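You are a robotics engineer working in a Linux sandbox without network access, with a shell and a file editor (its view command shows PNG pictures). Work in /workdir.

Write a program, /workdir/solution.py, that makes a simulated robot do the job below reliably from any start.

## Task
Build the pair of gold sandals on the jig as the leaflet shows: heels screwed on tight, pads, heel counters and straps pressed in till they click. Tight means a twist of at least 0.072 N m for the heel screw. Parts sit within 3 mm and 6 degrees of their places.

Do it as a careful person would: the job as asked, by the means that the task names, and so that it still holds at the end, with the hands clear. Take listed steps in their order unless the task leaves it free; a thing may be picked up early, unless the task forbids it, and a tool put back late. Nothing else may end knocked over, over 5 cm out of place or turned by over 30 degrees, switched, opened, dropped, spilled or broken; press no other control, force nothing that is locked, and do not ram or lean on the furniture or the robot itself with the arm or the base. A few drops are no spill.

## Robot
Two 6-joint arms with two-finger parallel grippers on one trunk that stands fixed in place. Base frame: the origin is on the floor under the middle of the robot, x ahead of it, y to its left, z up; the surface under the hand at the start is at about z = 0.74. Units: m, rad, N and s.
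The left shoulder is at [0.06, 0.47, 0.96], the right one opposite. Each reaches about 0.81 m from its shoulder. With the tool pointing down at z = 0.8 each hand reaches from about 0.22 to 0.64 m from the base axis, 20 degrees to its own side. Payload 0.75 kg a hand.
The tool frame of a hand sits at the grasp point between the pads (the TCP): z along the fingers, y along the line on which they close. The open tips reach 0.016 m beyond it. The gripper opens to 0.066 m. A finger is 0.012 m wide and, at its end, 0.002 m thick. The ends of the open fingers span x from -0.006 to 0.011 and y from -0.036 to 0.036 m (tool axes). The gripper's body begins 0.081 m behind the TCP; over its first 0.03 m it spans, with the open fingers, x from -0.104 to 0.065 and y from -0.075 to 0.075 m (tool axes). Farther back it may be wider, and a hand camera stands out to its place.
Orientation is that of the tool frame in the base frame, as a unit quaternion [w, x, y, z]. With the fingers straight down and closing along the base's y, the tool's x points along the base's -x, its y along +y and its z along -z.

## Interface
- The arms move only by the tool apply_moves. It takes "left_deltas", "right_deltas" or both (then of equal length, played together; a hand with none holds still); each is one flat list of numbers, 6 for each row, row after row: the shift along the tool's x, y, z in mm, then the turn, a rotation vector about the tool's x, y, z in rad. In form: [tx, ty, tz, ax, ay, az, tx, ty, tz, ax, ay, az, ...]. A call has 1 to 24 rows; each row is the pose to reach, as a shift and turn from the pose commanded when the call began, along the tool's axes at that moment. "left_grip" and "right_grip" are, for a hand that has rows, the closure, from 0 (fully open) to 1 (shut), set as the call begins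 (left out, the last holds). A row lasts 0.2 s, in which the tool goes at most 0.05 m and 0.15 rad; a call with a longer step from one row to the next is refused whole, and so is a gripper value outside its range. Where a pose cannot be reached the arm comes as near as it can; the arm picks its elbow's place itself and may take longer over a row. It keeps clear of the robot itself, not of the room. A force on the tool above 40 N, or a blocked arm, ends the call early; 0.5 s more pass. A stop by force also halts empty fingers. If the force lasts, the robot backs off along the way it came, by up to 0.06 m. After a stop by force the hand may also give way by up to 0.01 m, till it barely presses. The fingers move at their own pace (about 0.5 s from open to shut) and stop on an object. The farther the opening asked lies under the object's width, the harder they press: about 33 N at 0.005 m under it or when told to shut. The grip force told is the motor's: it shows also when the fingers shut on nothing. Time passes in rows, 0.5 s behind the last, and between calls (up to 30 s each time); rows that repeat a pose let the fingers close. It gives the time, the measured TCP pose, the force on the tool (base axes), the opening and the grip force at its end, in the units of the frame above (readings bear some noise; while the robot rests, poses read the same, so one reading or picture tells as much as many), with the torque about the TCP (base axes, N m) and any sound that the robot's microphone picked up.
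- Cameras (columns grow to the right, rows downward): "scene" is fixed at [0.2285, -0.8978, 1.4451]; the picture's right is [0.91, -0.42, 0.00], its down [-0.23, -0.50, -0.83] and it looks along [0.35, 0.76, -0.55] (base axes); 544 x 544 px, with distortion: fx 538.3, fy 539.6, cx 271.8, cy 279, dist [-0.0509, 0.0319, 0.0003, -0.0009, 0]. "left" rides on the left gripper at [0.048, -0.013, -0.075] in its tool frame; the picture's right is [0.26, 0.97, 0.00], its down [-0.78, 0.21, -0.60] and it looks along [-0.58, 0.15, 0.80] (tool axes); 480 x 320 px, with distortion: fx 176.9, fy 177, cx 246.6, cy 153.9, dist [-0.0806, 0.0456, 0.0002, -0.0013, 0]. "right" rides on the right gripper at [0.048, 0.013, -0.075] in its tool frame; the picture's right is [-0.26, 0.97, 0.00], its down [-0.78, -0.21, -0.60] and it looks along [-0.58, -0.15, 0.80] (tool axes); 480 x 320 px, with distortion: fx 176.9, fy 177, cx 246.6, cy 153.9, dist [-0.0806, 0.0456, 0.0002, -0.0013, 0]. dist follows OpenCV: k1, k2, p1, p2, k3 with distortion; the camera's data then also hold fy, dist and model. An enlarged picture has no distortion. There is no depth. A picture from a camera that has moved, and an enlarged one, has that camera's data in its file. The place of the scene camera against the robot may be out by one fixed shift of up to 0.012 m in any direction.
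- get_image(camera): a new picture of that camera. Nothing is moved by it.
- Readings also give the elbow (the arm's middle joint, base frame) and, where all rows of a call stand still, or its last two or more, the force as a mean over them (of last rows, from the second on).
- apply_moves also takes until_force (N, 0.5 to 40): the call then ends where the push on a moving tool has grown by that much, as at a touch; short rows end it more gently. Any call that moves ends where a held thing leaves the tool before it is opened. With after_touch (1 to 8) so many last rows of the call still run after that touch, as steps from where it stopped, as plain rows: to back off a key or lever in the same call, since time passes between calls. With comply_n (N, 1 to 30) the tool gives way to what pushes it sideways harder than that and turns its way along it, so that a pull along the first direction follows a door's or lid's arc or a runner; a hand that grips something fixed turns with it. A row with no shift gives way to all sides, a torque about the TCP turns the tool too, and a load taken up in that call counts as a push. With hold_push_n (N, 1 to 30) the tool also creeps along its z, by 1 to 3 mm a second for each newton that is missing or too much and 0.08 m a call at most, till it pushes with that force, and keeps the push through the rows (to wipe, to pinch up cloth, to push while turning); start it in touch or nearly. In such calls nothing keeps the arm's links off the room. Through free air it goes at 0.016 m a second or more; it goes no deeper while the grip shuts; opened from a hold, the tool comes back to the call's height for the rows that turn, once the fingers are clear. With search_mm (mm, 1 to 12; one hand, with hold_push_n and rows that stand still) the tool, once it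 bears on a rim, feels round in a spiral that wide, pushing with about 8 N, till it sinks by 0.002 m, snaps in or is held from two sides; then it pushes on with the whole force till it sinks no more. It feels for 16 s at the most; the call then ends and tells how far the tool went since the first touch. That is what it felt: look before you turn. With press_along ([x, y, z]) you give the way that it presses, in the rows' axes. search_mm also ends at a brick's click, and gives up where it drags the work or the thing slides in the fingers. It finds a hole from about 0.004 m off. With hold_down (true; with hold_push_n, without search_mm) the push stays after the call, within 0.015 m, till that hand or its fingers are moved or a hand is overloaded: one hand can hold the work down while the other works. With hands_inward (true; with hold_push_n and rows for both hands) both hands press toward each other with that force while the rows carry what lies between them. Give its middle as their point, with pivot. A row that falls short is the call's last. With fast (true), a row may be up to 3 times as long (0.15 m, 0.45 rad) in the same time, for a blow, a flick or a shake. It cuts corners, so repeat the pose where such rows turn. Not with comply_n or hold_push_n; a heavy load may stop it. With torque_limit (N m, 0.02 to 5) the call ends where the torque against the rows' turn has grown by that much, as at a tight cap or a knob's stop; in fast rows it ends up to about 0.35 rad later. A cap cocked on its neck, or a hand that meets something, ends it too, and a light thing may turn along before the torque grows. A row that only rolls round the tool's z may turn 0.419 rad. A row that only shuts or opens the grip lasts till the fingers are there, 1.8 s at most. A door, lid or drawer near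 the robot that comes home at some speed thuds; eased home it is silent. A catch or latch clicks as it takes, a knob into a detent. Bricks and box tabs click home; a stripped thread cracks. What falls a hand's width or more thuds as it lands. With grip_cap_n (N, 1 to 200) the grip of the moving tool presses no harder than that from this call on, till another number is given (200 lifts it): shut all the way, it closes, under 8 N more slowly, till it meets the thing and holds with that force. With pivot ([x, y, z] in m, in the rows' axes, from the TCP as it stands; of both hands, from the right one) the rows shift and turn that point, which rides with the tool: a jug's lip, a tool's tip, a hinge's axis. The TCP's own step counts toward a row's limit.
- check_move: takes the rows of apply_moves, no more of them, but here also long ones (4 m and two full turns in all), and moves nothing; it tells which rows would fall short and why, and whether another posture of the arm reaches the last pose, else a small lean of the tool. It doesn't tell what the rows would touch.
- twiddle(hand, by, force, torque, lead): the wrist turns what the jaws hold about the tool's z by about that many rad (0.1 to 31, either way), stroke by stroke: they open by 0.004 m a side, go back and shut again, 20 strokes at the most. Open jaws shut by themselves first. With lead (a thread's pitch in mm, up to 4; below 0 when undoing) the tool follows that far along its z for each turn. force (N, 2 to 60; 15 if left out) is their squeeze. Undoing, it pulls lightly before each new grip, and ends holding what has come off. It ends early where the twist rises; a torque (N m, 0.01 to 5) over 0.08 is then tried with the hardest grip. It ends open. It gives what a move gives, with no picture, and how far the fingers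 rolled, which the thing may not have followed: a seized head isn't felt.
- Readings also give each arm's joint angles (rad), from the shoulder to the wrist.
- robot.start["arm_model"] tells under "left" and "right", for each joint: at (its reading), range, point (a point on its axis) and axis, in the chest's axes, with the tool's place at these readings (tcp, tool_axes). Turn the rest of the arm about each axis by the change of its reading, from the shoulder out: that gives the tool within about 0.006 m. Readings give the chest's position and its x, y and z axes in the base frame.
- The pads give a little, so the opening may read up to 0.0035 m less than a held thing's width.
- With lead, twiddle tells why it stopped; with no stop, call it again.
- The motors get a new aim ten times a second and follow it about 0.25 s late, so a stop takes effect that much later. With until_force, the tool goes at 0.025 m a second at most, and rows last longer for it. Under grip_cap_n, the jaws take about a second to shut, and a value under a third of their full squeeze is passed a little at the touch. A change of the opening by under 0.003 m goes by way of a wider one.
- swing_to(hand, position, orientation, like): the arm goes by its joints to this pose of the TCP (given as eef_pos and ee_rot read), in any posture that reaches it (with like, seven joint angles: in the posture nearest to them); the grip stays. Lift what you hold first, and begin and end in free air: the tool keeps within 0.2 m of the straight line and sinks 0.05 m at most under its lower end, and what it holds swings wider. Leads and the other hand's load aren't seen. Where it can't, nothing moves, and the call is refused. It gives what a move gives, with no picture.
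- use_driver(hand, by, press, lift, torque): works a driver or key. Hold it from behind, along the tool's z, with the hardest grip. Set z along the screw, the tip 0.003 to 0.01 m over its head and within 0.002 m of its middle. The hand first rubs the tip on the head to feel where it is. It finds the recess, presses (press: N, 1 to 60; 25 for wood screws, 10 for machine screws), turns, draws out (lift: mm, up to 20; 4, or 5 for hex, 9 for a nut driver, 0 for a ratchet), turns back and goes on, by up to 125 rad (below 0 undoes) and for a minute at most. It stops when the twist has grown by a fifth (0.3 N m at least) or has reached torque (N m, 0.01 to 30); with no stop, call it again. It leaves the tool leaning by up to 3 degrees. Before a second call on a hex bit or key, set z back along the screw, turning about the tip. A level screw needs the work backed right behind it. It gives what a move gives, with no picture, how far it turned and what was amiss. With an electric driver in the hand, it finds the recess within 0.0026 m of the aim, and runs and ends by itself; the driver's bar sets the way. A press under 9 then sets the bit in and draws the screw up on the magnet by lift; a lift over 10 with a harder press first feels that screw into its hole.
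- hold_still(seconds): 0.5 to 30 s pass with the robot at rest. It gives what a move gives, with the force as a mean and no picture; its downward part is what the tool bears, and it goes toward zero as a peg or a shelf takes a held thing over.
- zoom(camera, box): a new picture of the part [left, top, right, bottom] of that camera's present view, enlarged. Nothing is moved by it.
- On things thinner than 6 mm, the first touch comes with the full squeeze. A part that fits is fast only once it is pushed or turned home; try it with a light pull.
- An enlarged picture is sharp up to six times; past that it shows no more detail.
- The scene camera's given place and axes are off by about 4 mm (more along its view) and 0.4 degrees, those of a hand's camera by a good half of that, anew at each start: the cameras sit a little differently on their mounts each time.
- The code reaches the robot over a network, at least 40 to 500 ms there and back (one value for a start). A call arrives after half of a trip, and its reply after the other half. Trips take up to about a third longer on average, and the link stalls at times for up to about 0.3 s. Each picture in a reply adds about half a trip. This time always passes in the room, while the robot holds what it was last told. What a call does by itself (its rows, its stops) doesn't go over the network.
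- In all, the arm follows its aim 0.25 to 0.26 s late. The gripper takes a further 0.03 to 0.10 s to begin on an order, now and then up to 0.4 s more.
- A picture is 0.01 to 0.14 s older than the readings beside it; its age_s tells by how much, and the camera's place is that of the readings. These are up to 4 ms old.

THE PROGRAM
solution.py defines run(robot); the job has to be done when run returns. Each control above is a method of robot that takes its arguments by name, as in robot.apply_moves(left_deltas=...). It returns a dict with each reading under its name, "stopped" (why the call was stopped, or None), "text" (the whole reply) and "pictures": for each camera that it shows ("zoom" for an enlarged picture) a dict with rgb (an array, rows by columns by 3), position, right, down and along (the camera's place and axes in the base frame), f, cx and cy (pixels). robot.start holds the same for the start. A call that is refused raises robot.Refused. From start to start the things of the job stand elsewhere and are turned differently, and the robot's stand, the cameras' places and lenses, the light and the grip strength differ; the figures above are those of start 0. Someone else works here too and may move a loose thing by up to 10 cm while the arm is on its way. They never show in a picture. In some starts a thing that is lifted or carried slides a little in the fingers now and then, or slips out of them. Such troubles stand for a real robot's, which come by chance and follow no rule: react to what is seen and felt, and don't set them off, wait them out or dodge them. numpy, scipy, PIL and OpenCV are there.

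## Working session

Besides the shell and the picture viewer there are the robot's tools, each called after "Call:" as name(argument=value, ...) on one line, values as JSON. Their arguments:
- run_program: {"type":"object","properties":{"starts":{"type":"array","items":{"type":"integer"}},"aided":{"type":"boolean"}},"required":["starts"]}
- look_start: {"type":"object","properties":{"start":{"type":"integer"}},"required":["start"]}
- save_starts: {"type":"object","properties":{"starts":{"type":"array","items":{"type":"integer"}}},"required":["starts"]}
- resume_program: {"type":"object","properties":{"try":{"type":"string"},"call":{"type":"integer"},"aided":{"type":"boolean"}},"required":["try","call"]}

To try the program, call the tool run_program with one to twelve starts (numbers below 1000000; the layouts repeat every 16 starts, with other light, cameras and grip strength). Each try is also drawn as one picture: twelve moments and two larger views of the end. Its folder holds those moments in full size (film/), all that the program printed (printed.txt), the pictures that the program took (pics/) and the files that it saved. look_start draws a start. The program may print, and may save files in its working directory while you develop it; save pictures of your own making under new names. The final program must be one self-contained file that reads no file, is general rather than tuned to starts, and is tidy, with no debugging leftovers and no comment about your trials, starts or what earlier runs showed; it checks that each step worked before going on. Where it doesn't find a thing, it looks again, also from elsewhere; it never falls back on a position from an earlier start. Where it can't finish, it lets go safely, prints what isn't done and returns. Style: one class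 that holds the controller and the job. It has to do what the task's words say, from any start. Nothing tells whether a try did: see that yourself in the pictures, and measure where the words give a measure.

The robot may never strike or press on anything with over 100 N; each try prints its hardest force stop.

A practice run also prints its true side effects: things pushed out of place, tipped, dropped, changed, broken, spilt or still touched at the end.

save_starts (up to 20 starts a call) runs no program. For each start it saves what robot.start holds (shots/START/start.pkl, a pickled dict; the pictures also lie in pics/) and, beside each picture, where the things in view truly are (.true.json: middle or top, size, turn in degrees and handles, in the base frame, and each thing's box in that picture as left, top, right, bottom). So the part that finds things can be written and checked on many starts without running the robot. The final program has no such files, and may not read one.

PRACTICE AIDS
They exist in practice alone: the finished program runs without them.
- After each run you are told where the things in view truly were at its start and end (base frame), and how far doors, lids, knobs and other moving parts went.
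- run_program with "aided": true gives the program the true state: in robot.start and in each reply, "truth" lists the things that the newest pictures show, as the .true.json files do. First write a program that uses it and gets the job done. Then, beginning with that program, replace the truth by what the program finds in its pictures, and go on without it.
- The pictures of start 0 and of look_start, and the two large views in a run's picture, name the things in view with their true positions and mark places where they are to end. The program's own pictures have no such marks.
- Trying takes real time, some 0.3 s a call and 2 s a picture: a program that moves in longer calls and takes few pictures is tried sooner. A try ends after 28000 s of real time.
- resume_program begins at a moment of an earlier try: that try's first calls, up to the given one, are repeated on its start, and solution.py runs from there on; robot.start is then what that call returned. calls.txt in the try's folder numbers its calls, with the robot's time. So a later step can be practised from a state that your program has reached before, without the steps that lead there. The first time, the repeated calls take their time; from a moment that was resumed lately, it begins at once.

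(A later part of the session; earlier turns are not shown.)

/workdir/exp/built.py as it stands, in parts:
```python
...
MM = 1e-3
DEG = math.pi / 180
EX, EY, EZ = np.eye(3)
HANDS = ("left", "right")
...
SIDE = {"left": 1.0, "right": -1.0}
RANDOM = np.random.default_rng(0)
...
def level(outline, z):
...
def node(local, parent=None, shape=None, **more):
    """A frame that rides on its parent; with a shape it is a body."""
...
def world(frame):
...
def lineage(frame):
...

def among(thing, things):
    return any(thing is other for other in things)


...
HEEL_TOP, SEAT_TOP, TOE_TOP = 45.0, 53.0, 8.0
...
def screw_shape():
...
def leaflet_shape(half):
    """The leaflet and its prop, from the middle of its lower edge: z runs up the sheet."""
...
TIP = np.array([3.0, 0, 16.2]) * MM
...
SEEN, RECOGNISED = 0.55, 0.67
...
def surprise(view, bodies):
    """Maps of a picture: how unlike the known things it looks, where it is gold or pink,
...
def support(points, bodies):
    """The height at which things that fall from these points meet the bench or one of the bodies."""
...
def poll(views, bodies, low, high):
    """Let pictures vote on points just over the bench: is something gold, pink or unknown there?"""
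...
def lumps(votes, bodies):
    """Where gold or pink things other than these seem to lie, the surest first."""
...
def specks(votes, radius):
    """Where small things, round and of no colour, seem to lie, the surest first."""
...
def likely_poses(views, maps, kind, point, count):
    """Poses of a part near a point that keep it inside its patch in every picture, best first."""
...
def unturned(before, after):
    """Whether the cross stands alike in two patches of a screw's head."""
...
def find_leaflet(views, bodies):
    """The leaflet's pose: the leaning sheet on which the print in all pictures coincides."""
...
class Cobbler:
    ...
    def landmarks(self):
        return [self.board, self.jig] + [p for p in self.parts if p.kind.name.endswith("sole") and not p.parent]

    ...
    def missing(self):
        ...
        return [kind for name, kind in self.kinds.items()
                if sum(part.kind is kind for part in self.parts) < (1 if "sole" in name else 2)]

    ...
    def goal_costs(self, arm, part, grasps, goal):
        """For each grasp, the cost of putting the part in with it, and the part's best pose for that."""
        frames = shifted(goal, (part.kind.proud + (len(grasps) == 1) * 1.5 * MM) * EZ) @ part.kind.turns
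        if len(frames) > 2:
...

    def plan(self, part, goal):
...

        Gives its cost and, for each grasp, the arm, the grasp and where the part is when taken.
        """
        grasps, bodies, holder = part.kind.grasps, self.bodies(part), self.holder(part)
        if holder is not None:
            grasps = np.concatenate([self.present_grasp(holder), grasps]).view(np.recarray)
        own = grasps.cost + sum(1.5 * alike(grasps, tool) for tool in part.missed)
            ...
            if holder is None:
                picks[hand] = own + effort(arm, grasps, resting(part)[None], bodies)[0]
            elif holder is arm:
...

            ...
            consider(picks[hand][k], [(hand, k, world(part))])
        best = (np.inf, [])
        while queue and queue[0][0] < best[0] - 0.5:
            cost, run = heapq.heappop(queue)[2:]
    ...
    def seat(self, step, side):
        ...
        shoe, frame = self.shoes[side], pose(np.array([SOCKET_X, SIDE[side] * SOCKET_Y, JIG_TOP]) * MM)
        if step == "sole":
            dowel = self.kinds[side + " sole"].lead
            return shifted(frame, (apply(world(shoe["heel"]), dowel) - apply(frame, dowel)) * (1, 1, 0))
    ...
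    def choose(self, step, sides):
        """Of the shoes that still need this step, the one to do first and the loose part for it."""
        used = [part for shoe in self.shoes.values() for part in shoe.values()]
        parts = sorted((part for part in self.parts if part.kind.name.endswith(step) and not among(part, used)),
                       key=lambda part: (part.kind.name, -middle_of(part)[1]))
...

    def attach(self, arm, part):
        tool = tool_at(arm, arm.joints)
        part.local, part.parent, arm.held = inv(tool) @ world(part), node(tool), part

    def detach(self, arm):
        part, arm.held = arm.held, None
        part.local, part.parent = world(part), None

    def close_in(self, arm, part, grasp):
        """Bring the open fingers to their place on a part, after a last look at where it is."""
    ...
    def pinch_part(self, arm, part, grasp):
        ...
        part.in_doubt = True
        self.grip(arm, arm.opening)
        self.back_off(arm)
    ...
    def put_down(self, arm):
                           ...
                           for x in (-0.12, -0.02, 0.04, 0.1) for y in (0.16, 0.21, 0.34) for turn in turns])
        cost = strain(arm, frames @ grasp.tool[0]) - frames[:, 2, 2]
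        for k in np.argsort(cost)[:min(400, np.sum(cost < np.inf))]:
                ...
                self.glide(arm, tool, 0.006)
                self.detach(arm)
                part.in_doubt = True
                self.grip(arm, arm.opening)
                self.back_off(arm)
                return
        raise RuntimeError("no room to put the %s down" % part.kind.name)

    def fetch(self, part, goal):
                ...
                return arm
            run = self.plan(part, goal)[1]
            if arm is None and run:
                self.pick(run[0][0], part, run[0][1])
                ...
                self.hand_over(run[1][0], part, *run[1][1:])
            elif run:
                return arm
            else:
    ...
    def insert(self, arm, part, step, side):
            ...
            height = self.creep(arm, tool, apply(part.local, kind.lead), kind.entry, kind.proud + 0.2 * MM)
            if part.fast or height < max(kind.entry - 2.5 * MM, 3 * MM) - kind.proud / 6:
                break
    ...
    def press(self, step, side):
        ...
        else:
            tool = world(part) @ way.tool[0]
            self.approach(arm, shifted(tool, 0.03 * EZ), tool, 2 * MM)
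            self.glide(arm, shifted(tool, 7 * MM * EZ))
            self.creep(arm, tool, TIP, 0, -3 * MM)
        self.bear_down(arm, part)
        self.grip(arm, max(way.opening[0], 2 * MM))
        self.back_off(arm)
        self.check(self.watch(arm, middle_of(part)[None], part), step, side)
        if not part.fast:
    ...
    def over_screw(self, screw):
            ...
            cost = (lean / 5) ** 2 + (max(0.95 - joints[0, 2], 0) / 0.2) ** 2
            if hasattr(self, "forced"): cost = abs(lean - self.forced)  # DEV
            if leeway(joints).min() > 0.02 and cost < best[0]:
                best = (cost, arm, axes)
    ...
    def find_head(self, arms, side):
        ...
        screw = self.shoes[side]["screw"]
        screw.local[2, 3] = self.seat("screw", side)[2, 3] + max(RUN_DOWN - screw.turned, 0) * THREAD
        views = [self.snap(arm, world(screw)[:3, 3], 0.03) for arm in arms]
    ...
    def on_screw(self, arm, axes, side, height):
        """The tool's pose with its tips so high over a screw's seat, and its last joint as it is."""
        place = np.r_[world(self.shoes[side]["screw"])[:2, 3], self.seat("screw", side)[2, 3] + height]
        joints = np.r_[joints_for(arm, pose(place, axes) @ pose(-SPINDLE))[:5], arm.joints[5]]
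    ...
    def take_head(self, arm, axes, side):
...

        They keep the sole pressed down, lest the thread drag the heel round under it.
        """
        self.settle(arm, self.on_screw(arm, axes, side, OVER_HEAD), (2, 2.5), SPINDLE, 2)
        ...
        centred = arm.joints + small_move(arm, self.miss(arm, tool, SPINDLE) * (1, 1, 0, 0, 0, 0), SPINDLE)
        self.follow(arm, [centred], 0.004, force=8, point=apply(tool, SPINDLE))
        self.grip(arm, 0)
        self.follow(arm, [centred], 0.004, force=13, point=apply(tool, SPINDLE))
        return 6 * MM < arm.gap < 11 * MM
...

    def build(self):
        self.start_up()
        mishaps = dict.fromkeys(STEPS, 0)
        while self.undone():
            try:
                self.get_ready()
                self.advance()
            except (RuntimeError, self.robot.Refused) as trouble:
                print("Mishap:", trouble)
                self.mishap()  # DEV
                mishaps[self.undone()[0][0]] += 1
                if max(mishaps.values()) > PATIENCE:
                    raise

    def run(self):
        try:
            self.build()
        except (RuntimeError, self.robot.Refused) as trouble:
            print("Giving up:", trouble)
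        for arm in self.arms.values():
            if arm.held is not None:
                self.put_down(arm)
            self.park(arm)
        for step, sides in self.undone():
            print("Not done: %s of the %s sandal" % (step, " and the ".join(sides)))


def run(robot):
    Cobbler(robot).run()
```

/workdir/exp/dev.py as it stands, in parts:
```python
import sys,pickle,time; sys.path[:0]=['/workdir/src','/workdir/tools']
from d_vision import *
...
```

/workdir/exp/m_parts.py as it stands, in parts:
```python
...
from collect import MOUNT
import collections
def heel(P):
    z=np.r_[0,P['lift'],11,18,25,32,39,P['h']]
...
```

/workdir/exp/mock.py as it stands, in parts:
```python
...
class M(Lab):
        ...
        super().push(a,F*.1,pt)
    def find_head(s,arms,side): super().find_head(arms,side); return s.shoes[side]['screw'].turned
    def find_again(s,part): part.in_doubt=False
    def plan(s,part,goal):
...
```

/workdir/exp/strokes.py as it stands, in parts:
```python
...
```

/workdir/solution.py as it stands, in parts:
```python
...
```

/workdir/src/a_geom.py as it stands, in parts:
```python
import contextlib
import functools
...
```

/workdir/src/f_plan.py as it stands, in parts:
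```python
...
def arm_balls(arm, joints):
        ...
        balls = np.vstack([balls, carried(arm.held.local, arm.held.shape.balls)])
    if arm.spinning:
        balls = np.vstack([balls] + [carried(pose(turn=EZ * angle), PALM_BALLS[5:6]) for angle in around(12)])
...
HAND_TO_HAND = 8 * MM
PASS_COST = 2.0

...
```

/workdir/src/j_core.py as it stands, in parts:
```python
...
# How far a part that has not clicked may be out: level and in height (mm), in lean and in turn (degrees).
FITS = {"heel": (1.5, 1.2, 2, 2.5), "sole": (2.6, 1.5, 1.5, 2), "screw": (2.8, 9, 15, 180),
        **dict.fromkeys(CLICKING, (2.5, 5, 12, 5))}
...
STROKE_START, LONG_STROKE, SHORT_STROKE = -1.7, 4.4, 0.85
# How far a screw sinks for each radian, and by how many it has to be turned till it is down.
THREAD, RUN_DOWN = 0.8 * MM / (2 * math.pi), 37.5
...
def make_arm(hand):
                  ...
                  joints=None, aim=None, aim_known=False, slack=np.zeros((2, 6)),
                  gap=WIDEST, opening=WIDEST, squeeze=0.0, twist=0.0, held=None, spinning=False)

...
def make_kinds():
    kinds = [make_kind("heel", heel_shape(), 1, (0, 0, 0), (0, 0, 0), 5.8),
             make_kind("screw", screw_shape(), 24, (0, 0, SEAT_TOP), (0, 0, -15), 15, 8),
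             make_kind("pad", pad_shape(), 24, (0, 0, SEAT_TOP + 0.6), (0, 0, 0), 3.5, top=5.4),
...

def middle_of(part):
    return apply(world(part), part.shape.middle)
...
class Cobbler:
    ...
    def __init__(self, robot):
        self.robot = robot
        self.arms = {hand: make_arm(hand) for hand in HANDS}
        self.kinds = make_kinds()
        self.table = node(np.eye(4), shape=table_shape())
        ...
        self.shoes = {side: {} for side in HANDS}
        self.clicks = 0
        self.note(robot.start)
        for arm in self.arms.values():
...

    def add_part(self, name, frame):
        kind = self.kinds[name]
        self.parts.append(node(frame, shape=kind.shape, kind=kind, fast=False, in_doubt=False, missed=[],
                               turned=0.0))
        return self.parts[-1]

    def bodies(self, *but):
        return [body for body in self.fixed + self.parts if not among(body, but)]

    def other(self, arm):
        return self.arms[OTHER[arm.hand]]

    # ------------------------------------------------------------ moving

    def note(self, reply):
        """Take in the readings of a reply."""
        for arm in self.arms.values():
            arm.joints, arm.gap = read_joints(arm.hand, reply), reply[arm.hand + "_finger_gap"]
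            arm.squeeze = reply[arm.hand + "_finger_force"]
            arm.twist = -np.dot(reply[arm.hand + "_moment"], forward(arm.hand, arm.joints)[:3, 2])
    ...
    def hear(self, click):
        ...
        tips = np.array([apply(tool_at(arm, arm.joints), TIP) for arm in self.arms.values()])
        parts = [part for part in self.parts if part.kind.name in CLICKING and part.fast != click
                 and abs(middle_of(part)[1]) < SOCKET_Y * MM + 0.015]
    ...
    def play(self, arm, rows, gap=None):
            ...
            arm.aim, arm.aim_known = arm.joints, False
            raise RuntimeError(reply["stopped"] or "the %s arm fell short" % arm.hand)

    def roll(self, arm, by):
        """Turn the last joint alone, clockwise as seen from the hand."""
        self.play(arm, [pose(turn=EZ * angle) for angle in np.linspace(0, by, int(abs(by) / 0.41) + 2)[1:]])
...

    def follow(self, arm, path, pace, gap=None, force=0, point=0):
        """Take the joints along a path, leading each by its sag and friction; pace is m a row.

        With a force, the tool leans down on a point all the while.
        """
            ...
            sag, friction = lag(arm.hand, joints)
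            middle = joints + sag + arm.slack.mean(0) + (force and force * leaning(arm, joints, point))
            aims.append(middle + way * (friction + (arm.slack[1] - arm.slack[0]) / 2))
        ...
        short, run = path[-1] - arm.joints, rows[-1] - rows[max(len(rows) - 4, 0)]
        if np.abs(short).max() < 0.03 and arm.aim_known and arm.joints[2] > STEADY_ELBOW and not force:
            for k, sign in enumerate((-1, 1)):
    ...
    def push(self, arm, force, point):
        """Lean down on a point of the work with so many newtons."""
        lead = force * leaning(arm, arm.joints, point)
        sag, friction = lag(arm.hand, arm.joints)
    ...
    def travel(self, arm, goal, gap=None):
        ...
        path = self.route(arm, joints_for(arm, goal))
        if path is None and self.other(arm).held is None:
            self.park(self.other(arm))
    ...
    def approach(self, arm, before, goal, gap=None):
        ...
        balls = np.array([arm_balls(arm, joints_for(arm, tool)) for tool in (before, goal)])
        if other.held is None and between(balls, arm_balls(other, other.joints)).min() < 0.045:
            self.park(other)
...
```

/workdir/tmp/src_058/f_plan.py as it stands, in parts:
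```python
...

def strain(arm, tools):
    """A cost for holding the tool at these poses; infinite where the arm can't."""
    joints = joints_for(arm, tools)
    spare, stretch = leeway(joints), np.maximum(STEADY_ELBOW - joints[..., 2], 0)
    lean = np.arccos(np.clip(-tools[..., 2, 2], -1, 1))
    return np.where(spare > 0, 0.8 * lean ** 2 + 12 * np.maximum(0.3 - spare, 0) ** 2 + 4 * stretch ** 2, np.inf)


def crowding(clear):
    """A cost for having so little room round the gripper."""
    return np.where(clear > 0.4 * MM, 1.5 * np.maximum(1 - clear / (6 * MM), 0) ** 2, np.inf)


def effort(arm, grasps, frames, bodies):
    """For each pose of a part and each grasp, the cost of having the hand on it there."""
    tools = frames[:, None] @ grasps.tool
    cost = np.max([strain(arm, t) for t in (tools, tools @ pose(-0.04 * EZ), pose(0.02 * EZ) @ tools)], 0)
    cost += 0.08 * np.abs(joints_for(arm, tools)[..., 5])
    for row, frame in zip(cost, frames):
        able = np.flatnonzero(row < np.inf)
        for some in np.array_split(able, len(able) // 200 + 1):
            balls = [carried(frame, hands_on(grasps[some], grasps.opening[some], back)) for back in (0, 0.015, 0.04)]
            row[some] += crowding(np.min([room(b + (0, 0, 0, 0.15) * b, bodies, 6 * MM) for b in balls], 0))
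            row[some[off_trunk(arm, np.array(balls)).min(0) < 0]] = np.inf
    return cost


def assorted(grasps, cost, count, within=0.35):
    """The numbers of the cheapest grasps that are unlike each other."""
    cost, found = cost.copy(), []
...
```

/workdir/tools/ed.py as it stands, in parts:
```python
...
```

```bash
cd /workdir; sed -n '/^def outline/,/^def find_edges/p;/^def spread/,/^def paint_maps/p' src/d_vision.py; python exp/strokes.py 058_start28 058_start30 058_start31 058_start39 058_start41
```

```text
def outline(view, body, bodies, spacing):
    """Points along the edges of a body that should show, with the paint on either side."""
    shape, frame = body.shape, world(body)
    eye = world(view.camera)[:3, 3]
    facing = (shape.normals @ apply(inv(frame), eye) > shape.planes)[shape.pair]
    rim = facing[:, 0] != facing[:, 1]
    edges = np.flatnonzero(rim | (shape.sharp & facing[:, 0]))
    a, b = apply(frame, shape.points)[shape.ends[edges].T]
    cuts = np.ceil(np.linalg.norm(b - a, axis=1) / 0.01 + 1e-9).astype(int)
    edge = np.repeat(np.arange(len(edges)), cuts)
    share = 1 / cuts[edge]
    begin = (np.arange(len(edge)) - (np.cumsum(cuts) - cuts)[edge]) * share
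    (p, q), depth = project(view, a[edge] + (b - a)[edge] * np.array([begin, begin + share])[..., None])
    shown = (depth.min(0) > 0.02) & (framed(view, p) | framed(view, q))
    length = np.linalg.norm(q - p, axis=1) * shown
    marks = np.arange(spacing / 2, length.sum(), max(spacing, length.sum() / 500))
    k = np.searchsorted(np.cumsum(length), marks)
    along = begin[k] + share[k] * (1 - (np.cumsum(length)[k] - marks) / length[k])
    points = a[edge[k]] + (b - a)[edge[k]] * along[:, None]
    pixels, depth = project(view, points)
    normals = unit(q - p)[k] @ [[0, 1], [-1, 0]]
    probes = pixels + np.array([0, -2.2, 2.2])[:, None, None] * normals
    reach, paint, _ = (v.reshape(3, -1) for v in cast(*sight(view, probes), bodies + view.blinds))
    distance = np.linalg.norm(points - eye, axis=1)
    keep = (framed(view, pixels, 4) & (reach[0] > distance - 0.6 * MM)
            & (reach[1:].min(0) > distance - 0.012 - 12 * depth / view.f))
    return Record(view=view, body=body, points=apply(inv(frame), points[keep]), pixels=pixels[keep],
                  normals=normals[keep], paint=paint[1:, keep], scale=view.f / depth[keep],
                  edge=edges[edge[k]][keep], along=along[keep])


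def find_edges(trace, reach, choices=4):
def spread(position, angle):
    """The information of a pose known to so many mm and degrees (one value, or one an axis)."""
    sigma = np.r_[np.broadcast_to(position, 3) * MM, np.broadcast_to(angle, 3) * DEG]
    return np.diag(sigma ** -2.0)


def loose(frame, information, about=None):
    """A frame that a fit may move, with what is known of it beforehand (in its parent's axes)."""
    return Record(frame=frame, information=information,
                  about=(frame.local if about is None else about).copy())


def levers(frame, points, pull):
    """How distances along pull change when a frame is nudged in its parent's axes."""
    axes = np.eye(3) if frame.parent is None else world(frame.parent)[:3, :3]
    return np.c_[pull @ axes, np.cross(points - world(frame)[:3, 3], pull) @ axes]


def fit(views, targets, bodies, free, reaches=(10, 4)):
    """Move the free frames till the targets' edges lie on the edges in the pictures.

    Gives, for each target, the share of its outline that was found and how many points showed,
    and for each free frame the covariance that is left.
    """
    size = 6 * len(free)
    for reach in reaches:
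        traces = [outline(view, body, bodies, 4 if reach < 8 else 6)
                  for view in views for body in targets]
        traces = [find_edges(trace, reach) for trace in traces if len(trace.points)]
        for blur in np.geomspace(reach / 2, max(reach / 7, 0.6), 5):
            normal, right = np.zeros((size, size)), np.zeros(size)
            for k, item in enumerate(free):
                block = slice(6 * k, 6 * k + 6)
                normal[block, block] = item.information
                right[block] = item.information @ offset(item.about, item.frame.local)
            for trace in traces:
                seen = edge_errors(trace, blur)
                rows = np.zeros((len(seen.error), size))
                for k, item in enumerate(free):
                    sign = (among(item.frame, lineage(trace.body))
                            - among(item.frame, lineage(trace.view.camera)))
                    if sign:
                        rows[:, 6 * k:6 * k + 6] = sign * levers(item.frame, seen.points, seen.pull)
                weight = 0.5 * seen.sure * trace.trust / seen.spread ** 2
                normal += rows.T @ (rows * weight[:, None])
                right += rows.T @ (weight * seen.error)
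            for item, step in zip(free, np.linalg.solve(normal, right).reshape(-1, 6)):
                item.frame.local = nudged(item.frame.local, step)
    found, shown = np.zeros((2, len(targets)))
    for trace in traces:
        k = next(k for k, body in enumerate(targets) if body is trace.body)
        found[k] += np.sum(np.minimum(edge_errors(trace, 0.8).sure / 0.7, 1) * trace.trust)
        shown[k] += trace.trust.sum()
    covariance = np.linalg.inv(normal)
    return Record(share=found / np.maximum(shown, 1), shown=shown, found=found, traces=traces,
                  covariance=[covariance[k:k + 6, k:k + 6] for k in range(0, size, 6)])


def paint_maps(view, paints, blur):
28 -55 41.2 -1' 0' 0' 1' 3'' 3' 2'' 3' 2' 2 <.97> 2 <.96>
28 56 42.1 -1 0' -1X -1' -1' -2 -2 -1 -2' -3 -3' <.63> -3' <.77> -3 <.99>
30 -56 41.2 0 -1' -1 1' 1 1 3 2 1 2' <.98> 2' <.99>
30 55 41.2 1' 2 2' 2 1 1 1 -1 0 -1 <.71> -1' <.93>
31 52 46.3 0'''' -1''' -2'''' -2'' -4'' -6'' -7'' -7'' -9'' -10''' <.07> -11'''' <.22> -12''' <.95> -13''''' <.39> -13''' <.61> -13''X -13''X -12''X -12'''' <.40> -13''''' <.46> -13'''X -13'''''' <.96>
39 55 41.2 -1' -1 -1 -1 -3 -2 -2 -2 -3 -3' <.92> -3 <.99>
39 -55 41.2 2' 0' 1' 1 1 1' 1 1 1 1' <.73> 1 <.91>
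41 -56 41.2 -1' 0 0 0 1 0 1 1 1 1 <.84> 1' <.89>
41 54 41.2 2' 1' 1 1 -1' -2 0 -1 -3 -3' <.74> -3' <.97>
```

```bash
cd /workdir; grep -h "sits" runs/058_start*/log.txt | sed 's/  */ /g; s/\[ /[/g' | cut -d' ' -f3- | sort | cut -c1-120 | awk '{k=$2; c[k]++; if (c[k]<=14) print}'
```

```text
sits bow left [-0.4 0.2 1. 0.3 -0.1 -0.5] False ([92, 54, 40], -91.0, 0)
sits bow left [-0.5 -0.2 1.1 0.2 -0. 0.5] False ([93, 54, 40], -90.0, 0)
sits bow right [-0.3 -0.2 1. -0.1 -0.3 0.2] False ([92, -56, 40], 90.0, 0)
sits bow right [0.1 0. 0.9 -0.3 -0.4 -0.8] False ([92, -56, 40], 89.0, 0)
sits heel left [-0. 0.1 0.2 0.2 0. -0.1] False ([-78, 55, 42], -90.0, 0)
sits heel left [-0.1 -0.6 0. -0.1 0.2 0.2] False ([-77, 54, 42], -90.0, 0)
sits heel left [-0.3 -0. 0.2 0. 0.1 -0.4] False ([-78, 55, 42], -90.0, 0)
sits heel left [-0.4 0.2 0.2 -0.1 -0. 0.2] False ([-78, 55, 42], -90.0, 0)
sits heel left [-0.5 0.3 0.1 -0.1 0.4 0.3] False ([-78, 55, 42], -90.0, 0)
sits heel left [0. -0.6 0.3 -0.1 0.3 -0.3] False ([-77, 54, 42], -90.0, 0)
sits heel left [0.1 -0.4 0.1 -0.2 -0. 0. ] False ([-78, 55, 42], -90.0, 0)
sits heel left [0.1 -0.5 0.2 -0. 0.2 0.2] False ([-78, 54, 42], -90.0, 0)
sits heel left [0.2 0.2 0.3 -0.1 0.1 0.1] False ([-77, 55, 42], -90.0, 0)
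sits heel left [0.3 -0. -0.1 -0.1 0.1 0.2] False ([-77, 55, 42], -90.0, 0)
sits heel left [0.4 0.1 0.3 -0.1 0.1 0.1] False ([-77, 55, 42], -90.0, 0)
sits heel left [0.5 -0.1 0.3 0. 0.1 0.2] False ([-77, 55, 42], -90.0, 0)
sits heel right [-0. -0.4 0.2 0. 0.2 -0. ] False ([-78, -56, 42], -90.0, 0)
sits heel right [-0. -0.5 0.2 0.1 -0. -0.3] False ([-78, -56, 42], -90.0, 0)
sits pad left [0. -0.4 0.2 0.2 0.2 -0. ] False ([-77, 54, 74], -91.0, 0)
sits screw left [-0.1 0. -0.1 -0.4 -0.5 0. ] False ([-77, 56, 64], 107.0, 0)
sits screw left [-0.1 0.3 -0.4 0.5 -1.3 0. ] False ([-76, 55, 64], 22.0, 0)
sits screw left [-0.1 0.4 4.4 -0.4 0.5 -0. ] False ([-76, 55, 69], -136.0, 0)
sits screw left [-0.2 0.6 6.9 2.3 -1.3 -0. ] False ([-76, 55, 69], -177.0, 0)
sits screw left [-0.3 0.7 4.6 0.5 0.2 0. ] False ([-76, 54, 69], 2.0, 0)
sits screw left [-0.4 0.3 -0.5 -0.1 -0.2 0. ] False ([-75, 55, 64], -1.0, 0)
sits screw left [-0.5 0.9 6.9 -0.3 -1.4 -0. ] False ([-76, 56, 69], 111.0, 0)
sits screw left [-0.6 0.2 7.2 0.1 -2.1 -0. ] False ([-76, 55, 69], -170.0, 0)
sits screw left [-0.7 0.7 6.8 -3.2 -4. -0.1] False ([-75, 55, 69], 147.0, 0)
sits screw left [-1.1 0.9 6.9 1. -1.5 0. ] False ([-76, 55, 69], 158.0, 0)
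sits screw left [-1.3 0.7 7. 0.5 1.5 0. ] False ([-75, 55, 69], 42.0, 0)
sits screw left [0. -1.2 -0.7 1.7 0.9 -0. ] False ([-77, 55, 64], 5.0, 0)
sits screw left [0.1 -0.7 -0.5 0.5 0. 0. ] False ([-77, 55, 64], 161.0, 0)
sits screw left [0.1 -1.6 0.4 1.8 2.5 0. ] False ([-80, 52, 66], -73.0, 5)
sits sole left [-0. -0.3 0.3 0.2 -0. -0.4] False ([15, 54, 43], -90.0, 0)
sits sole left [-0.2 0.2 0.3 0.2 -0.1 -0.4] False ([16, 54, 43], -90.0, 0)
sits sole left [-0.2 0.7 0.5 0.6 -0.1 -0.5] False ([14, 55, 43], -90.0, 0)
sits sole left [-0.2 1.1 0.5 0.6 0.1 -0.4] False ([15, 55, 43], -90.0, 0)
sits sole left [-0.6 1.6 0.6 0.6 0. -0.2] False ([15, 56, 43], -90.0, 0)
sits sole left [-0.7 1.5 0.2 0.4 0.1 -0.4] False ([14, 56, 43], -90.0, 0)
sits sole left [0.1 -0.3 0.1 0. 0. -0.1] False ([16, 54, 43], -90.0, 0)
sits sole left [0.1 1.1 0.4 0.2 0. -0.1] False ([15, 56, 43], -90.0, 0)
sits sole left [0.2 -0.3 0.4 0.1 0.1 -0.3] False ([15, 54, 43], -90.0, 0)
sits sole left [0.3 0.2 0.2 -0. 0. 0.1] False ([16, 55, 43], -90.0, 0)
sits sole left [0.3 0.3 0.1 0.1 -0.1 -0.1] False ([16, 54, 43], -90.0, 0)
sits sole left [0.6 1.1 -0.2 0.3 -0.1 -0. ] False ([16, 55, 43], -90.0, 0)
sits sole right [-0.1 -0.7 0.2 -0.4 -0. 0.4] False ([15, -54, 43], -90.0, 0)
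sits sole right [-0.1 -1.1 0.2 -0.3 0.1 0.1] False ([15, -56, 43], -90.0, 0)
sits wide left [-0.3 -0.4 0.8 -0.1 -0.1 -0. ] False ([49, 54, 44], -90.0, 0)
sits wide left [0.1 0.2 0.9 -0.1 0.1 0.1] False ([48, 54, 44], -91.0, 0)
sits wide right [-0.3 -0.1 -0.4 -0.3 0.5 0.1] False ([42, -100, 49], -108.0, 0)
sits wide right [-0.6 0.4 -1.8 7.7 1.4 0.6] False ([40, -108, 46], -109.0, 19)
sits wide right [0. -0.1 -0.5 -0.7 0.3 -0.2] False ([43, -93, 50], -106.0, 1)
sits wide right [0.1 -4.7 -1.9 -4.1 0.5 -0.5] False ([48, -98, 50], -107.0, 0)
sits wide right [0.3 0.6 0.7 0.1 -0.1 0.1] False ([47, -56, 44], 89.0, 0)
sits wide right [1.4 -4.4 -2.1 -1.2 -1.9 0.7] False ([41, -90, 49], -103.0, 0)
sits wide right [2. -2.2 -2.7 14.3 -0.5 -0.3] False ([39, -110, 46], -109.0, 18)
sits wide right [2.3 1.5 -4.5 -8.6 1.5 1.5] False ([42, -88, 50], -106.0, 12)
```

```bash
cd /workdir; cat runs/058_start{28,30,39,41}/printed.txt | cut -c1-400; cat exp/drops.py; cat > tmp/e1.py <<'EOF'
import sys; sys.path.insert(0,'/workdir/tools')
from ed import sub
sub('f',
'def strain(arm, tools, beyond=0.0):…def assorted', '''def strain(arm, tools):
    """A cost for holding the tool at these poses; infinite where the arm can't."""
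    joints = joints_for(arm, tools)
    spare, stretch = leeway(joints), np.maximum(STEADY_ELBOW - joints[..., 2], 0)
    lean = np.arccos(np.clip(-tools[..., 2, 2], -1, 1))
    return 0.8 * lean ** 2 + 12 * np.maximum(0.3 - spare, 0) ** 2 + 4 * stretch ** 2 + overdrawn(spare, 0.03)


def overdrawn(spare, margin):
    """The cost of going into a safety margin, or beyond it."""
    return np.where(spare > -margin, LAST_RESORT * (spare < 0), np.inf)


def effort(arm, grasps, frames, bodies):
    """For each pose of a part and each grasp, the cost of having the hand on it there."""
    tools = frames[:, None] @ grasps.tool
    cost = np.max([strain(arm, way) for way in (tools, tools @ pose(-0.04 * EZ), pose(0.02 * EZ) @ tools)], 0)
    cost += 0.08 * np.abs(joints_for(arm, tools)[..., 5])
    for row, frame in zip(cost, frames):
        able = np.flatnonzero(row < np.inf)
        for some in np.array_split(able, len(able) // 200 + 1):
            balls = [carried(frame, hands_on(grasps[some], grasps.opening[some], back)) for back in (0, 0.015, 0.04)]
            clear = np.min([room(b + (0, 0, 0, 0.15) * b, bodies, 6 * MM) for b in balls], 0)
            row[some] += 1.5 * (1 - clear / (6 * MM)) ** 2 + overdrawn(clear - 0.4 * MM, 1.6 * MM)
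            row[some[off_trunk(arm, np.array(balls)).min(0) < 0]] = np.inf
    return cost


''',
'PASS_COST = 2.0','PASS_COST, LAST_RESORT = 2.0, 6.0')
sub('j',
'''FITS = {"heel": (1.5, 1.2, 2, 2.5), "sole": (2.6, 1.5, 1.5, 2), "screw": (2.8, 9, 15, 180),''',
'''FITS = {"heel": (1.5, 1.2, 2, 2.5), "sole": (2.6, 1.5, 1.5, 2), "screw": (4, 7.5, 25, 180),''',
'make_kind("screw", screw_shape(), 24, (0, 0, SEAT_TOP), (0, 0, -15), 15, 8),',
'make_kind("screw", screw_shape(), 48, (0, 0, SEAT_TOP + RUN_DOWN * THREAD / MM), (0, 0, -15), 10.2, 3.2),',
'''        self.clicks = 0
''','''        self.clicks, self.shaken = 0, False
''',
'    def add_part(self, name, frame):…    def other(', '''    def add_part(self, name, frame):
        """Take note of a part that has been found, for the first time or again."""
        kind = self.kinds[name]
        part = next((part for part in self.parts if part.lost and part.kind is kind), None)
        if part is None:
            part = node(frame, shape=kind.shape, kind=kind, fast=False, missed=[], turned=0.0)
            self.parts.append(part)
        part.local, part.parent, part.lost, part.in_doubt = frame, None, False, False
        return part

    def bodies(self, *but):
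        """All things whose places are known, but for some and what rides on them."""
        but += tuple(part for part in self.parts if part.lost)
        return [body for body in self.fixed + self.parts if not any(among(frame, but) for frame in lineage(body))]

    def known(self, *but):
        return self.bodies(*self.fixed, *but)

''',
'parts = [part for part in self.parts if part.kind.name in CLICKING','parts = [part for part in self.known() if part.kind.name in CLICKING',
'''gap=None, force=0, point=0):''','''gap=None, force=None, point=None):''',
'With a force, the tool leans down on a point all the while.','With a force, the tool bears on a point with it all the while.',
'(force and force * leaning(arm, joints, point))','(0 if force is None else leaning(arm, joints, force, point))',
'STEADY_ELBOW and not force:','STEADY_ELBOW and force is None:',
'lead = force * leaning(arm, arm.joints, point)','lead = leaning(arm, arm.joints, -force * EZ, point)',
)
sub('b','def among(thing, things):','''def hang(frame, parent):
    """Let a frame ride on another parent from now on, or on none."""
    frame.local, frame.parent = (np.eye(4) if parent is None else inv(world(parent))) @ world(frame), parent


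def among(thing, things):''')
sub('g',
'def recognise(views, bodies, kinds, point):…    if part.share < RECOGNISED:','''def recognise(views, bodies, kinds, point, guesses=()):
    """The part, of one of these kinds, that fits best what the pictures show at a point.

    Guesses are pairs of a kind and a pose that are worth a try.
    """
    def best(parts):
        return max(parts, key=lambda part: part.share)

    maps = [surprise(view, bodies) for view in views]
    fitted = functools.partial(trial, views, maps, bodies)
    part = best([fitted(kind, frame) for kind in kinds for frame in likely_poses(views, maps, kind, point, 6)]
                + [fitted(*guess, turn=5) for guess in guesses])
''')
EOF
python tmp/e1.py
```

```text
left [] #747 the screw is not seen where it should be cpu 125 real 3379
left []  cpu 159 real 2915
left [] #471 the screw is not seen where it should be|#1426 stopped in row 2 (left hand): the held thing left the tool; the commanded pose is now the measured one cpu 200 real 3668
left [] #277 a part is missing: heel cpu 186 real 3488
# drops.py N seed: planner over random rest poses
from lab import *
s=Lab(Fake(0)); rng=np.random.default_rng(int(sys.argv[2]))
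def rests(shape):
    H=ConvexHull(shape.points); com=scatter(shape,3000)[0].mean(0); E=H.equations; out=[]
    for e in E[np.unique(E.round(2)[:,:3],axis=0,return_index=True)[1]]:
        on=shape.points[np.abs(shape.points@e[:3]+e[3])<.1*MM]; R=facing(-e[:3],EY+.01*EX+.02*EZ).T; p=(on@R.T)[:,:2]
        try: m=-(ConvexHull(p).equations@np.r_[(R@com)[:2],1]).max()
        except Exception: continue
        h=-(com@e[:3]+e[3])
        if m>0.02*h: out.append((pose(-e[3]*EZ,R),min(m/h,.5)))
    return out
R={n:rests(k.shape) for n,k in s.kinds.items()}; res=[]
for it in range(int(sys.argv[1])):
    S=int(rng.integers(16)); n=rng.choice(sys.argv[3].split(',') if len(sys.argv)>3 else STEPS); side=rng.choice(HANDS); s.from_truth(S); s.leaflet.local=pose((.23,0,0),EY*LEAFLET_LEAN); s.leaflet.shape=leaflet_shape(220)
    s.parts=[p for p in s.parts if STEPS.index(p.kind.name.split()[-1])>STEPS.index(n)]
    for st in STEPS[:STEPS.index(n)]:
        for sd in HANDS: k=sd+' sole' if st=='sole' else st; s.add_part(k,pose((-.076,.055*SIDE[sd],.017))@s.kinds[k].seat)
    k=side+' sole' if n=='sole' else n; w=np.array([r[1] for r in R[k]]); p=s.add_part(k,np.eye(4))
    for _ in range(500):
        i=rng.choice(len(w),p=w/w.sum()); F=pose(turn=EZ*rng.uniform(0,6.3))@R[k][i][0]; xy=np.r_[rng.uniform(-.16,.14),SIDE['left' if n in('heel','screw') else side]*rng.uniform(0,.38),0]
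        p.local=shifted(F,xy-apply(F,p.shape.middle)*(1,1,0)+ground(xy)*EZ)
        if room(carried(shifted(p.local,3*MM*EZ),p.shape.balls),s.bodies(p),.01)>0: break
    G=pose((-.076,.055*SIDE[side],.017))@p.kind.seat; c,run=s.plan(p,G)
    pk=min(effort(a,p.kind.grasps,resting(p)[None],s.bodies(p)).min() for a in s.arms.values()) if c>99 else 0
    print(n,S,side,(middle_of(p)*1e3).round(),p.local[2,:3].round(1),'%.1f'%c,len(run),'pick %.1f'%pk,flush=True)
```

```bash
cd /workdir; cat > tmp/e2.py <<'EOF'
import sys; sys.path.insert(0,'/workdir/tools')
from ed import sub
sub('j',
'held=None, spinning=False)','held=None, task=None)',
'def middle_of(part):','''def idle(arm):
    return arm.held is None and arm.task is None


def dropped(arm):
    """Whether the fingers have shut on the place of what they held."""
    return arm.held is not None and arm.gap < 0.8 * MM


def middle_of(part):''',
'''        self.robot = robot
''','''        self.robot = robot
        self.troubles = (RuntimeError, ValueError, IndexError, cv2.error, robot.Refused)
''',
'self.clicks, self.shaken = 0, False','self.clicks, self.searches, self.shaken = 0, 0, False',
'''            raise RuntimeError(reply["stopped"] or "the %s arm fell short" % arm.hand)
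''','''            raise RuntimeError(reply["stopped"] or "the %s arm fell short" % arm.hand)
        if any(map(dropped, self.arms.values())):
            raise RuntimeError("a part has slipped out of the fingers")
''',
'if path is None and self.other(arm).held is None:','if path is None and idle(self.other(arm)):',
'if other.held is None and between(','if idle(other) and between(',
)
sub('f','    if arm.spinning:','    if arm.task == "turning":')
sub('k',
'[p for p in self.parts if p.kind.name.endswith("sole") and not p.parent]','[p for p in self.known() if p.kind.name.endswith("sole") and not p.parent]',
'if sum(part.kind is kind for part in self.parts) <','if sum(part.kind is kind for part in self.known()) <',
'    def examine(self, point, kinds):…', '''    def guesses(self, point, kinds):
        """Poses near a point that a part of these kinds may well have: its last, or that of an open seat."""
        step, sides = self.undone()[0]
        found = [(part.kind, world(part)) for part in self.parts if part.lost and among(part.kind, kinds)]
        found += [(kind, self.seat(step, side)) for side in sides for kind in kinds if kind.name == step]
        return [(kind, frame) for kind, frame in found if np.linalg.norm(apply(frame, kind.shape.middle) - point) < 0.03]

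    def examine(self, point, kinds):
        """Look closely at a place, and take note of a part of these kinds if one lies there."""
        views = self.inspect(point, 0.011 + 1.2 * max(kind.shape.radius for kind in kinds), 3)
        found = recognise(views, self.bodies(), kinds, point, self.guesses(point, kinds)) if len(views) > 1 else None
        if found is not None and found.share > RECOGNISED and not any(
                np.linalg.norm(middle_of(part) - middle_of(found)) < 6 * MM
                for part in self.known() if part.kind is found.kind):
            return self.add_part(found.kind.name, found.local)
        return None

    def comb(self, views, low, high):
        """Examine the places at which pictures of a stretch of the bench hint at missing parts."""
        votes, empty, count = poll(views, self.bodies(), low, high), [], len(self.known())
        for _ in range(16):
            kinds = [kind for kind in self.missing() if kind.name not in SPECKS]
            points = [point for point in lumps(votes, self.bodies())
                      if all(np.linalg.norm(point - other) > 0.015 for other in empty)]
            if not kinds or not points:
                break
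            point = min(points, key=lambda point: room(level([point], 0), self.known(), 0.03) < 0.022)
            if self.examine(point, kinds) is None:
                empty.append(point)
        for kind in (kind for kind in self.missing() if kind.name in SPECKS):
            if len(self.known()) > count:
                votes = poll(views, self.bodies(), low, high)
            for point in specks(votes, SPECKS[kind.name])[:14]:
                if among(kind, self.missing()):
                    self.examine(point, [kind])

    def search_bench(self):
        """Look over the whole bench for the leaflet and for all parts that are missing, each time from elsewhere."""
        wholes, quarters = [], []
        for arm in filter(idle, self.arms.values()):
            side = SIDE[arm.hand]
            views = self.scan(arm, [(x, side * y, side * (azimuth + 1.1 * self.searches), height)
                                    for x, y, azimuth, height in TOUR])
            wholes, quarters = wholes + views[0], quarters + views[1]
            self.park(arm)
        frame = None if self.searches else find_leaflet(wholes, self.bodies(self.leaflet))
        if frame is not None:
            self.leaflet.local, self.leaflet.shape = frame, leaflet_shape(220)
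        self.searches += 1
        self.comb(quarters, *BENCH)

    def find_again(self, part):
        """Look for a part where it was last, and then round about."""
        point, part.lost, part.in_doubt = middle_of(part), True, False
        if self.examine(point, [part.kind]) is None:
            stops = [(*point[:2], azimuth, 1.0) for azimuth in around(4)]
            self.comb(self.scan(self.free_arms(point)[0], stops)[1], *np.clip(point[:2] + [[-0.16], [0.16]], *BENCH))

    def look_over(self, side):
        """See that a shoe still stands in its place; if not, its sole counts as loose, with all that is on it."""
        sole = self.shoes[side]["sole"]
        views = self.inspect(middle_of(sole), 0.14, 2, sole)
        if views:
            sole.in_doubt = self.measure(views, sole, (3, 3), [self.jig], (24, 14, 8, 4)) < SEEN
            self.shoes[side].pop("sole").fast = False
            if not sole.in_doubt:
                self.accept(sole, "sole", side, 1.5)
''')
sub('l',
'(len(grasps) == 1) * 1.5 * MM','(len(grasps) == 1) * 2 * MM',
'''        Gives its cost and, for each grasp, the arm, the grasp and where the part is when taken.
''','''        Gives its cost and, for each grasp, the arm, the grasp and where the part is when taken.
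        Where there is none, the cost is infinite and the run merely picks the part up.
''',
'picks[hand] = own + effort(arm, grasps, resting(part)[None], bodies)[0]',
'picks[hand] = own + effort(arm, grasps, resting(part)[None], bodies + riders)[0]',
'''        if holder is not None:
            grasps =''','''        riders = [other for other in self.known() if other.parent is part]
        if holder is not None:
            grasps =''',
'''        best = (np.inf, [])
''','''        hand = min(HANDS, key=lambda hand: picks[hand].min())
        best = (np.inf, [(hand, picks[hand].argmin(), world(part))] if picks[hand].min() < np.inf else [])
''',
'''        if step == "sole":
            dowel…    def choose''','''        if step == "sole" and "screw" not in shoe:
            dowel = self.kinds[side + " sole"].lead
            return shifted(frame, (apply(world(shoe["heel"]), dowel) - apply(frame, dowel)) * (1, 1, 0))
        return frame if step in ("heel", "sole") else world(shoe["sole"]) @ self.kinds[step].seat

    def spare(self, step):
        """The parts for a step that are not in a shoe, the left before the right."""
        used = [part for shoe in self.shoes.values() for part in shoe.values()]
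        return sorted((part for part in self.known() if part.kind.name.endswith(step) and not among(part, used)),
                      key=lambda part: (part.kind.name, -middle_of(part)[1]))

''',
'''part for it."""
        used…        if len(parts) < len(sides):''','''part for it."""
        parts = self.spare(step)
''')
sub('m',
'    def attach(self, arm, part):…    def close_in','''    def attach(self, arm, part):
        hang(part, node(tool_at(arm, arm.joints)))
        arm.held = part

    def detach(self, arm):
        hang(arm.held, None)
        arm.held = None

''',
'cost = strain(arm, frames @ grasp.tool[0]) - frames[:, 2, 2]','cost = strain(arm, frames @ grasp.tool[0]) - frames[:, 2, 2] + 0.3 * RANDOM.random(len(frames))',
'''            run = self.plan(part, goal)[1]
''','''            cost, run = self.plan(part, goal)
''',
'''            elif run:
''','''            elif cost < np.inf:
''',
'- kind.proud / 6:','- 0.4 * kind.proud:',
'''        self.detach(arm)
        self.shoes[side][step] = part
        self.grip(arm, arm.opening)
        self.back_off(arm)
        self.check(arms, step, side)
''','''        self.detach(arm)
        if step == "screw":
            part.local = seat
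        self.grip(arm, arm.opening)
        self.back_off(arm)
        self.check(arms, part, step, side)
''',
'    def check(self, arms, step, side):…    def press','''    def accept(self, part, step, side, leniency=1.0):
        """Count a part as put in if it sits in its place. From the screw on, all ride on the sole."""
        shoe, wrong = self.shoes[side], offset(world(part), self.nearest_seat(part, step, side))
        sizes = np.abs([np.hypot(*wrong[:2]) / MM, wrong[2] / MM, np.hypot(*wrong[3:5]) / DEG, wrong[5] / DEG])
        if self.holder(part) is not None or np.any(sizes / leniency > FITS[step]):
            return False
        shoe[step], part.fast = part, part.fast or step in ("heel", "sole")
        for name in shoe.keys() - {"sole"} if "screw" in shoe else ():
            hang(shoe[name], shoe["sole"])
        return True

    def check(self, arms, part, step, side):
        """See that a part has clicked or at least sits in its place; if not, it counts as loose."""
        self.shoes[side].pop(step, None)
        if part.fast:
            part.local, part.parent = self.nearest_seat(part, step, side), None
        else:
            self.gauge(arms, part, step, side, (1.5, 3))
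        if not self.accept(part, step, side):
            raise RuntimeError("the %s does not sit right" % part.kind.name)

    def touch(self, arm, tool):
        """Set the shut fingertips on something."""
        self.approach(arm, shifted(tool, 0.03 * EZ), tool, 2 * MM)
        self.glide(arm, shifted(tool, 7 * MM * EZ))
        self.creep(arm, tool, TIP, 0, -3 * MM)

''',
'''            tool = world(part) @ way.tool[0]
            self.approach(arm, shifted(tool, 0.03 * EZ), tool, 2 * MM)
            self.glide(arm, shifted(tool, 7 * MM * EZ))
            self.creep(arm, tool, TIP, 0, -3 * MM)
''','''            self.touch(arm, world(part) @ way.tool[0])
''',
'self.check(self.watch(arm, middle_of(part)[None], part), step, side)','self.check(self.watch(arm, middle_of(part)[None], part), part, step, side)',
'''            if hasattr(self, "forced"): cost = abs(lean - self.forced)  # DEV
''','',
'    def find_head(','''    def steady(self, arm, side):
        """Hold the front of a sole down with the shut fingertips, if the other arm leaves room."""
        sole, ways, other = self.shoes[side]["sole"], pokes(TOE_TOP), self.other(arm)
        frames = world(sole) @ [pose(x * MM * EX) for x in (140, 165)]
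        cost = (ways.cost + effort(arm, ways, frames, self.bodies(sole))).ravel()
        tools, there = (frames[:, None] @ ways.tool).reshape(-1, 4, 4), arm_balls(other, other.joints)
        for k in np.flatnonzero(cost < LAST_RESORT):
            clear = between(arm_balls(arm, joints_for(arm, tools[k])), there)
            cost[k] += 100 * max(0.05 - clear, 0) + overdrawn(clear - 0.025, 0)
        if cost.min() < LAST_RESORT:
            self.touch(arm, tools[cost.argmin()])
            self.push(arm, 6, apply(tools[cost.argmin()], TIP))
            arm.task = "steadying"

    def screw_hole(self, side):
        return apply(world(self.shoes[side]["sole"]), SEAT_TOP * MM * EZ)

    def find_head(''',
'screw.local[2, 3] = self.seat("screw", side)[2, 3] + max(','screw.local[2, 3] = SEAT_TOP * MM + max(',
'''so high over a screw's seat''','''so high over the sole''',
'self.seat("screw", side)[2, 3] + height]','self.screw_hole(side)[2] + height]',
'''        They keep the sole pressed down, lest the thread drag the heel round under it.
''','''        They keep the sole pressed down, lest the thread drag the heel round under it, and a little
        along their own lean, lest they tip the shoe.
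''',
'''        self.follow(arm, [centred], 0.004, force=8, point''','''        way = 1.3 * axes[:, 2] * (1, 1, 0) + 0.04 * EX - EZ
        self.follow(arm, [centred], 0.004, force=8 * way, point''',
'force=13, point','force=13 * way, point',
'        arm.spinning, arm.opening = True, 0.018…    # ------------------------------------------------------------ the job','''        arm.task, arm.opening, helper, self.shaken = "turning", 0.018, self.other(arm), True
        self.approach(arm, shifted(over, 0.016 * EZ), over, arm.opening)
        self.roll(arm, STROKE_START - rolled(arm))
        self.settle(arm, self.on_screw(arm, axes, side, OVER_HEAD), (2, 2.5), SPINDLE, 2)
        shank = self.screw_hole(side) + np.outer((2, 5, 8), MM * EZ)
        arms = self.watch(arm, shank, screw)
        head, slips = self.find_head(arms, side), 0
        print("      lean %.0f" % (math.acos(min(-axes[2, 2], 1)) / DEG))  # DEV
        if np.hypot(*axes[:2, 2]) > TIPPING_LEAN:
            self.steady(helper, side)
        for _ in range(22):
            by = self.stroke(arm, axes, side)
            before, head = head, self.find_head(arms[:1] if helper.task else arms, side)
            slips += abs(by - SHORT_STROKE) < 0.2 and unturned(before, head)
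            if slips == 2 or screw.turned > RUN_DOWN + 9:
                break
        self.back_off(arm, 0.025)
        if helper.task:
            self.back_off(helper)
            arms = self.watch(arm, shank, screw)
        arm.task = helper.task = None
        self.gauge(arms, screw, "screw", side, ((1.5, 1.5, 3), 1))
        proud = screw.local[2, 3] - SEAT_TOP * MM
        if slips < 2 or proud > 1.3 * MM:
            screw.turned = RUN_DOWN - proud / THREAD
            raise RuntimeError("the screw does not get tight")
        screw.local, screw.fast = pose(SEAT_TOP * MM * EZ), True

''',
'    def get_ready(self):…    def start_up','''    def free_hands(self):
        """After a mishap, take note of what has been dropped and bring the hands into free air."""
        for arm in filter(dropped, self.arms.values()):
            part, middle = arm.held, middle_of(arm.held)
            self.detach(arm)
            floor = support(middle[None], [body for body in self.known(part) if CREAM in body.shape.paint])[0]
            part.local, part.in_doubt = shifted(part.local, (floor + 0.012 - middle[2]) * EZ), True
        for arm in sorted(self.arms.values(), key=lambda arm: arm.held is not None):
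            arm.task = None
            if arm.held is None and self.clearance(arm, arm_balls(arm, arm.joints), 0.02)[:2].min() < 0.008:
                self.grip(arm, arm.opening)
                self.back_off(arm)
            if not arm.aim_known:
                tool = tool_at(arm, arm.joints)
                self.follow(arm, [self.raised(arm, arm.joints, tool[2, 3] + rise) for rise in (0.015, 0.04)], 0.006)
                self.swing(arm, arm.joints)

    def get_ready(self):
        """Make sure of whatever is in doubt, and of the parts for the next step."""
        self.free_hands()
        for side in HANDS:
            if self.shaken and "sole" in self.shoes[side]:
                self.look_over(side)
        self.shaken = False
        for part in [part for part in self.parts if part.in_doubt]:
            if self.holder(part) is None:
                self.find_again(part)
            else:
                self.measure_in_hand(self.holder(part))
        if any(kind.name.endswith(step) for kind in self.missing() for step, _ in self.undone()[:1]):
            self.search_bench()

    def advance(self):
        """Do the next thing that the leaflet asks for."""
        step, sides = self.undone()[0]
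        begun = [side for side in sides if step in self.shoes[side]]
        laden = [arm for arm in self.arms.values()
                 if arm.held is not None and (begun or not arm.held.kind.name.endswith(step))]
        if laden:
            self.put_down(laden[0])
        elif begun and step == "screw":
            self.tighten(begun[0])
        elif begun:
            self.press(step, begun[0])
        elif not any(self.accept(part, step, side) for side in sides for part in self.spare(step)):
            side, part = self.choose(step, sides)
            self.insert(self.fetch(part, self.seat(step, side)), part, step, side)

''',
'    def build(self):…        for step, sides in self.undone():\n            print','''    def build(self):
        """Work through the leaflet, and look the shoes over after each mishap and at the end."""
        self.start_up()
        mishaps = collections.Counter()
        while self.undone() or self.shaken:
            try:
                self.get_ready()
                if self.undone():
                    self.advance()
                    self.shaken = self.shaken or not self.undone()
            except self.troubles as trouble:
                print("Mishap:", trouble)
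                self.mishap()  # DEV
                self.shaken = True
                mishaps[len(self.undone())] += 1
                if max(mishaps.values()) > PATIENCE:
                    raise

    def run(self):
        try:
            self.build()
        except self.troubles as trouble:
            print("Giving up:", trouble)
        for arm in self.arms.values():
            with contextlib.suppress(*self.troubles):
                self.free_hands()
                if arm.held is not None:
                    self.put_down(arm)
                self.park(arm)
''',
'''        self.approach(arm, shifted(tool, 0.03 * EZ), tool, 2 * MM)
''','''        arm.opening = 2 * MM
        self.approach(arm, shifted(tool, 0.03 * EZ), tool, arm.opening)
''',
'self.grip(arm, max(way.opening[0], 2 * MM))','self.grip(arm, arm.opening)')
sub('a','import contextlib','import collections\nimport contextlib')
sub('j','# How far a screw sinks','''# A hand that leans by more than this on a screw would tip the shoe.
TIPPING_LEAN = 4.5 * DEG
# How far a screw sinks''')
EOF
python tmp/e2.py && python tools/build.py && cd exp && sed -i 's/part.local\[2,3\]=s.seat(.screw.,.left.)\[2,3\]/part.local[2,3]=SEAT_TOP*MM/' mock.py && python - <<'EOF'
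import re
t=open('mock.py').read()
t=t.replace("    def find_again(s,part)","    def over_screw(s,sc):\n        r=super().over_screw(sc); print('  lean %.0f'%(np.arccos(min(1,-r[1][2,2]))/DEG),file=out); return r\n    def steady(s,a,side): super().steady(a,side); print('  steady',a.task,file=out)\n    def find_again(s,part)")
open('mock.py','w').write(t)
EOF
(python mock.py 16 21 > ../tmp/m1.txt 2>&1 &) ; timeout 500 python mock.py 27 18; cat ../tmp/m1.txt; ls ../tmp/parts*
```

```text
  lean 3
  lean 0
11 left [] calls 1435 t 1943 cpu 85
  plan heel 7.5 l47>r37>l47
 MISHAP ('heel', ['left', 'right']) the heel does not sit right ['advance', 'insert', 'check']
  lean 0
  lean 0
2 left [] calls 1472 t 2018 cpu 113
  lean 0
  lean 3
  plan bow 7.2 l5>r12
  plan bow 11.1 r13>l11>r11
  plan bow 8.8 r13>l11
  plan bow 8.8 r13>l11
0 left [] calls 1462 t 1986 cpu 85
../tmp/parts16.pkl
../tmp/parts17.pkl
../tmp/parts18.pkl
../tmp/parts19.pkl
../tmp/parts20.pkl
../tmp/parts21.pkl
../tmp/parts22.pkl
../tmp/parts24.pkl
../tmp/parts25.pkl
../tmp/parts26.pkl
../tmp/parts27.pkl
```

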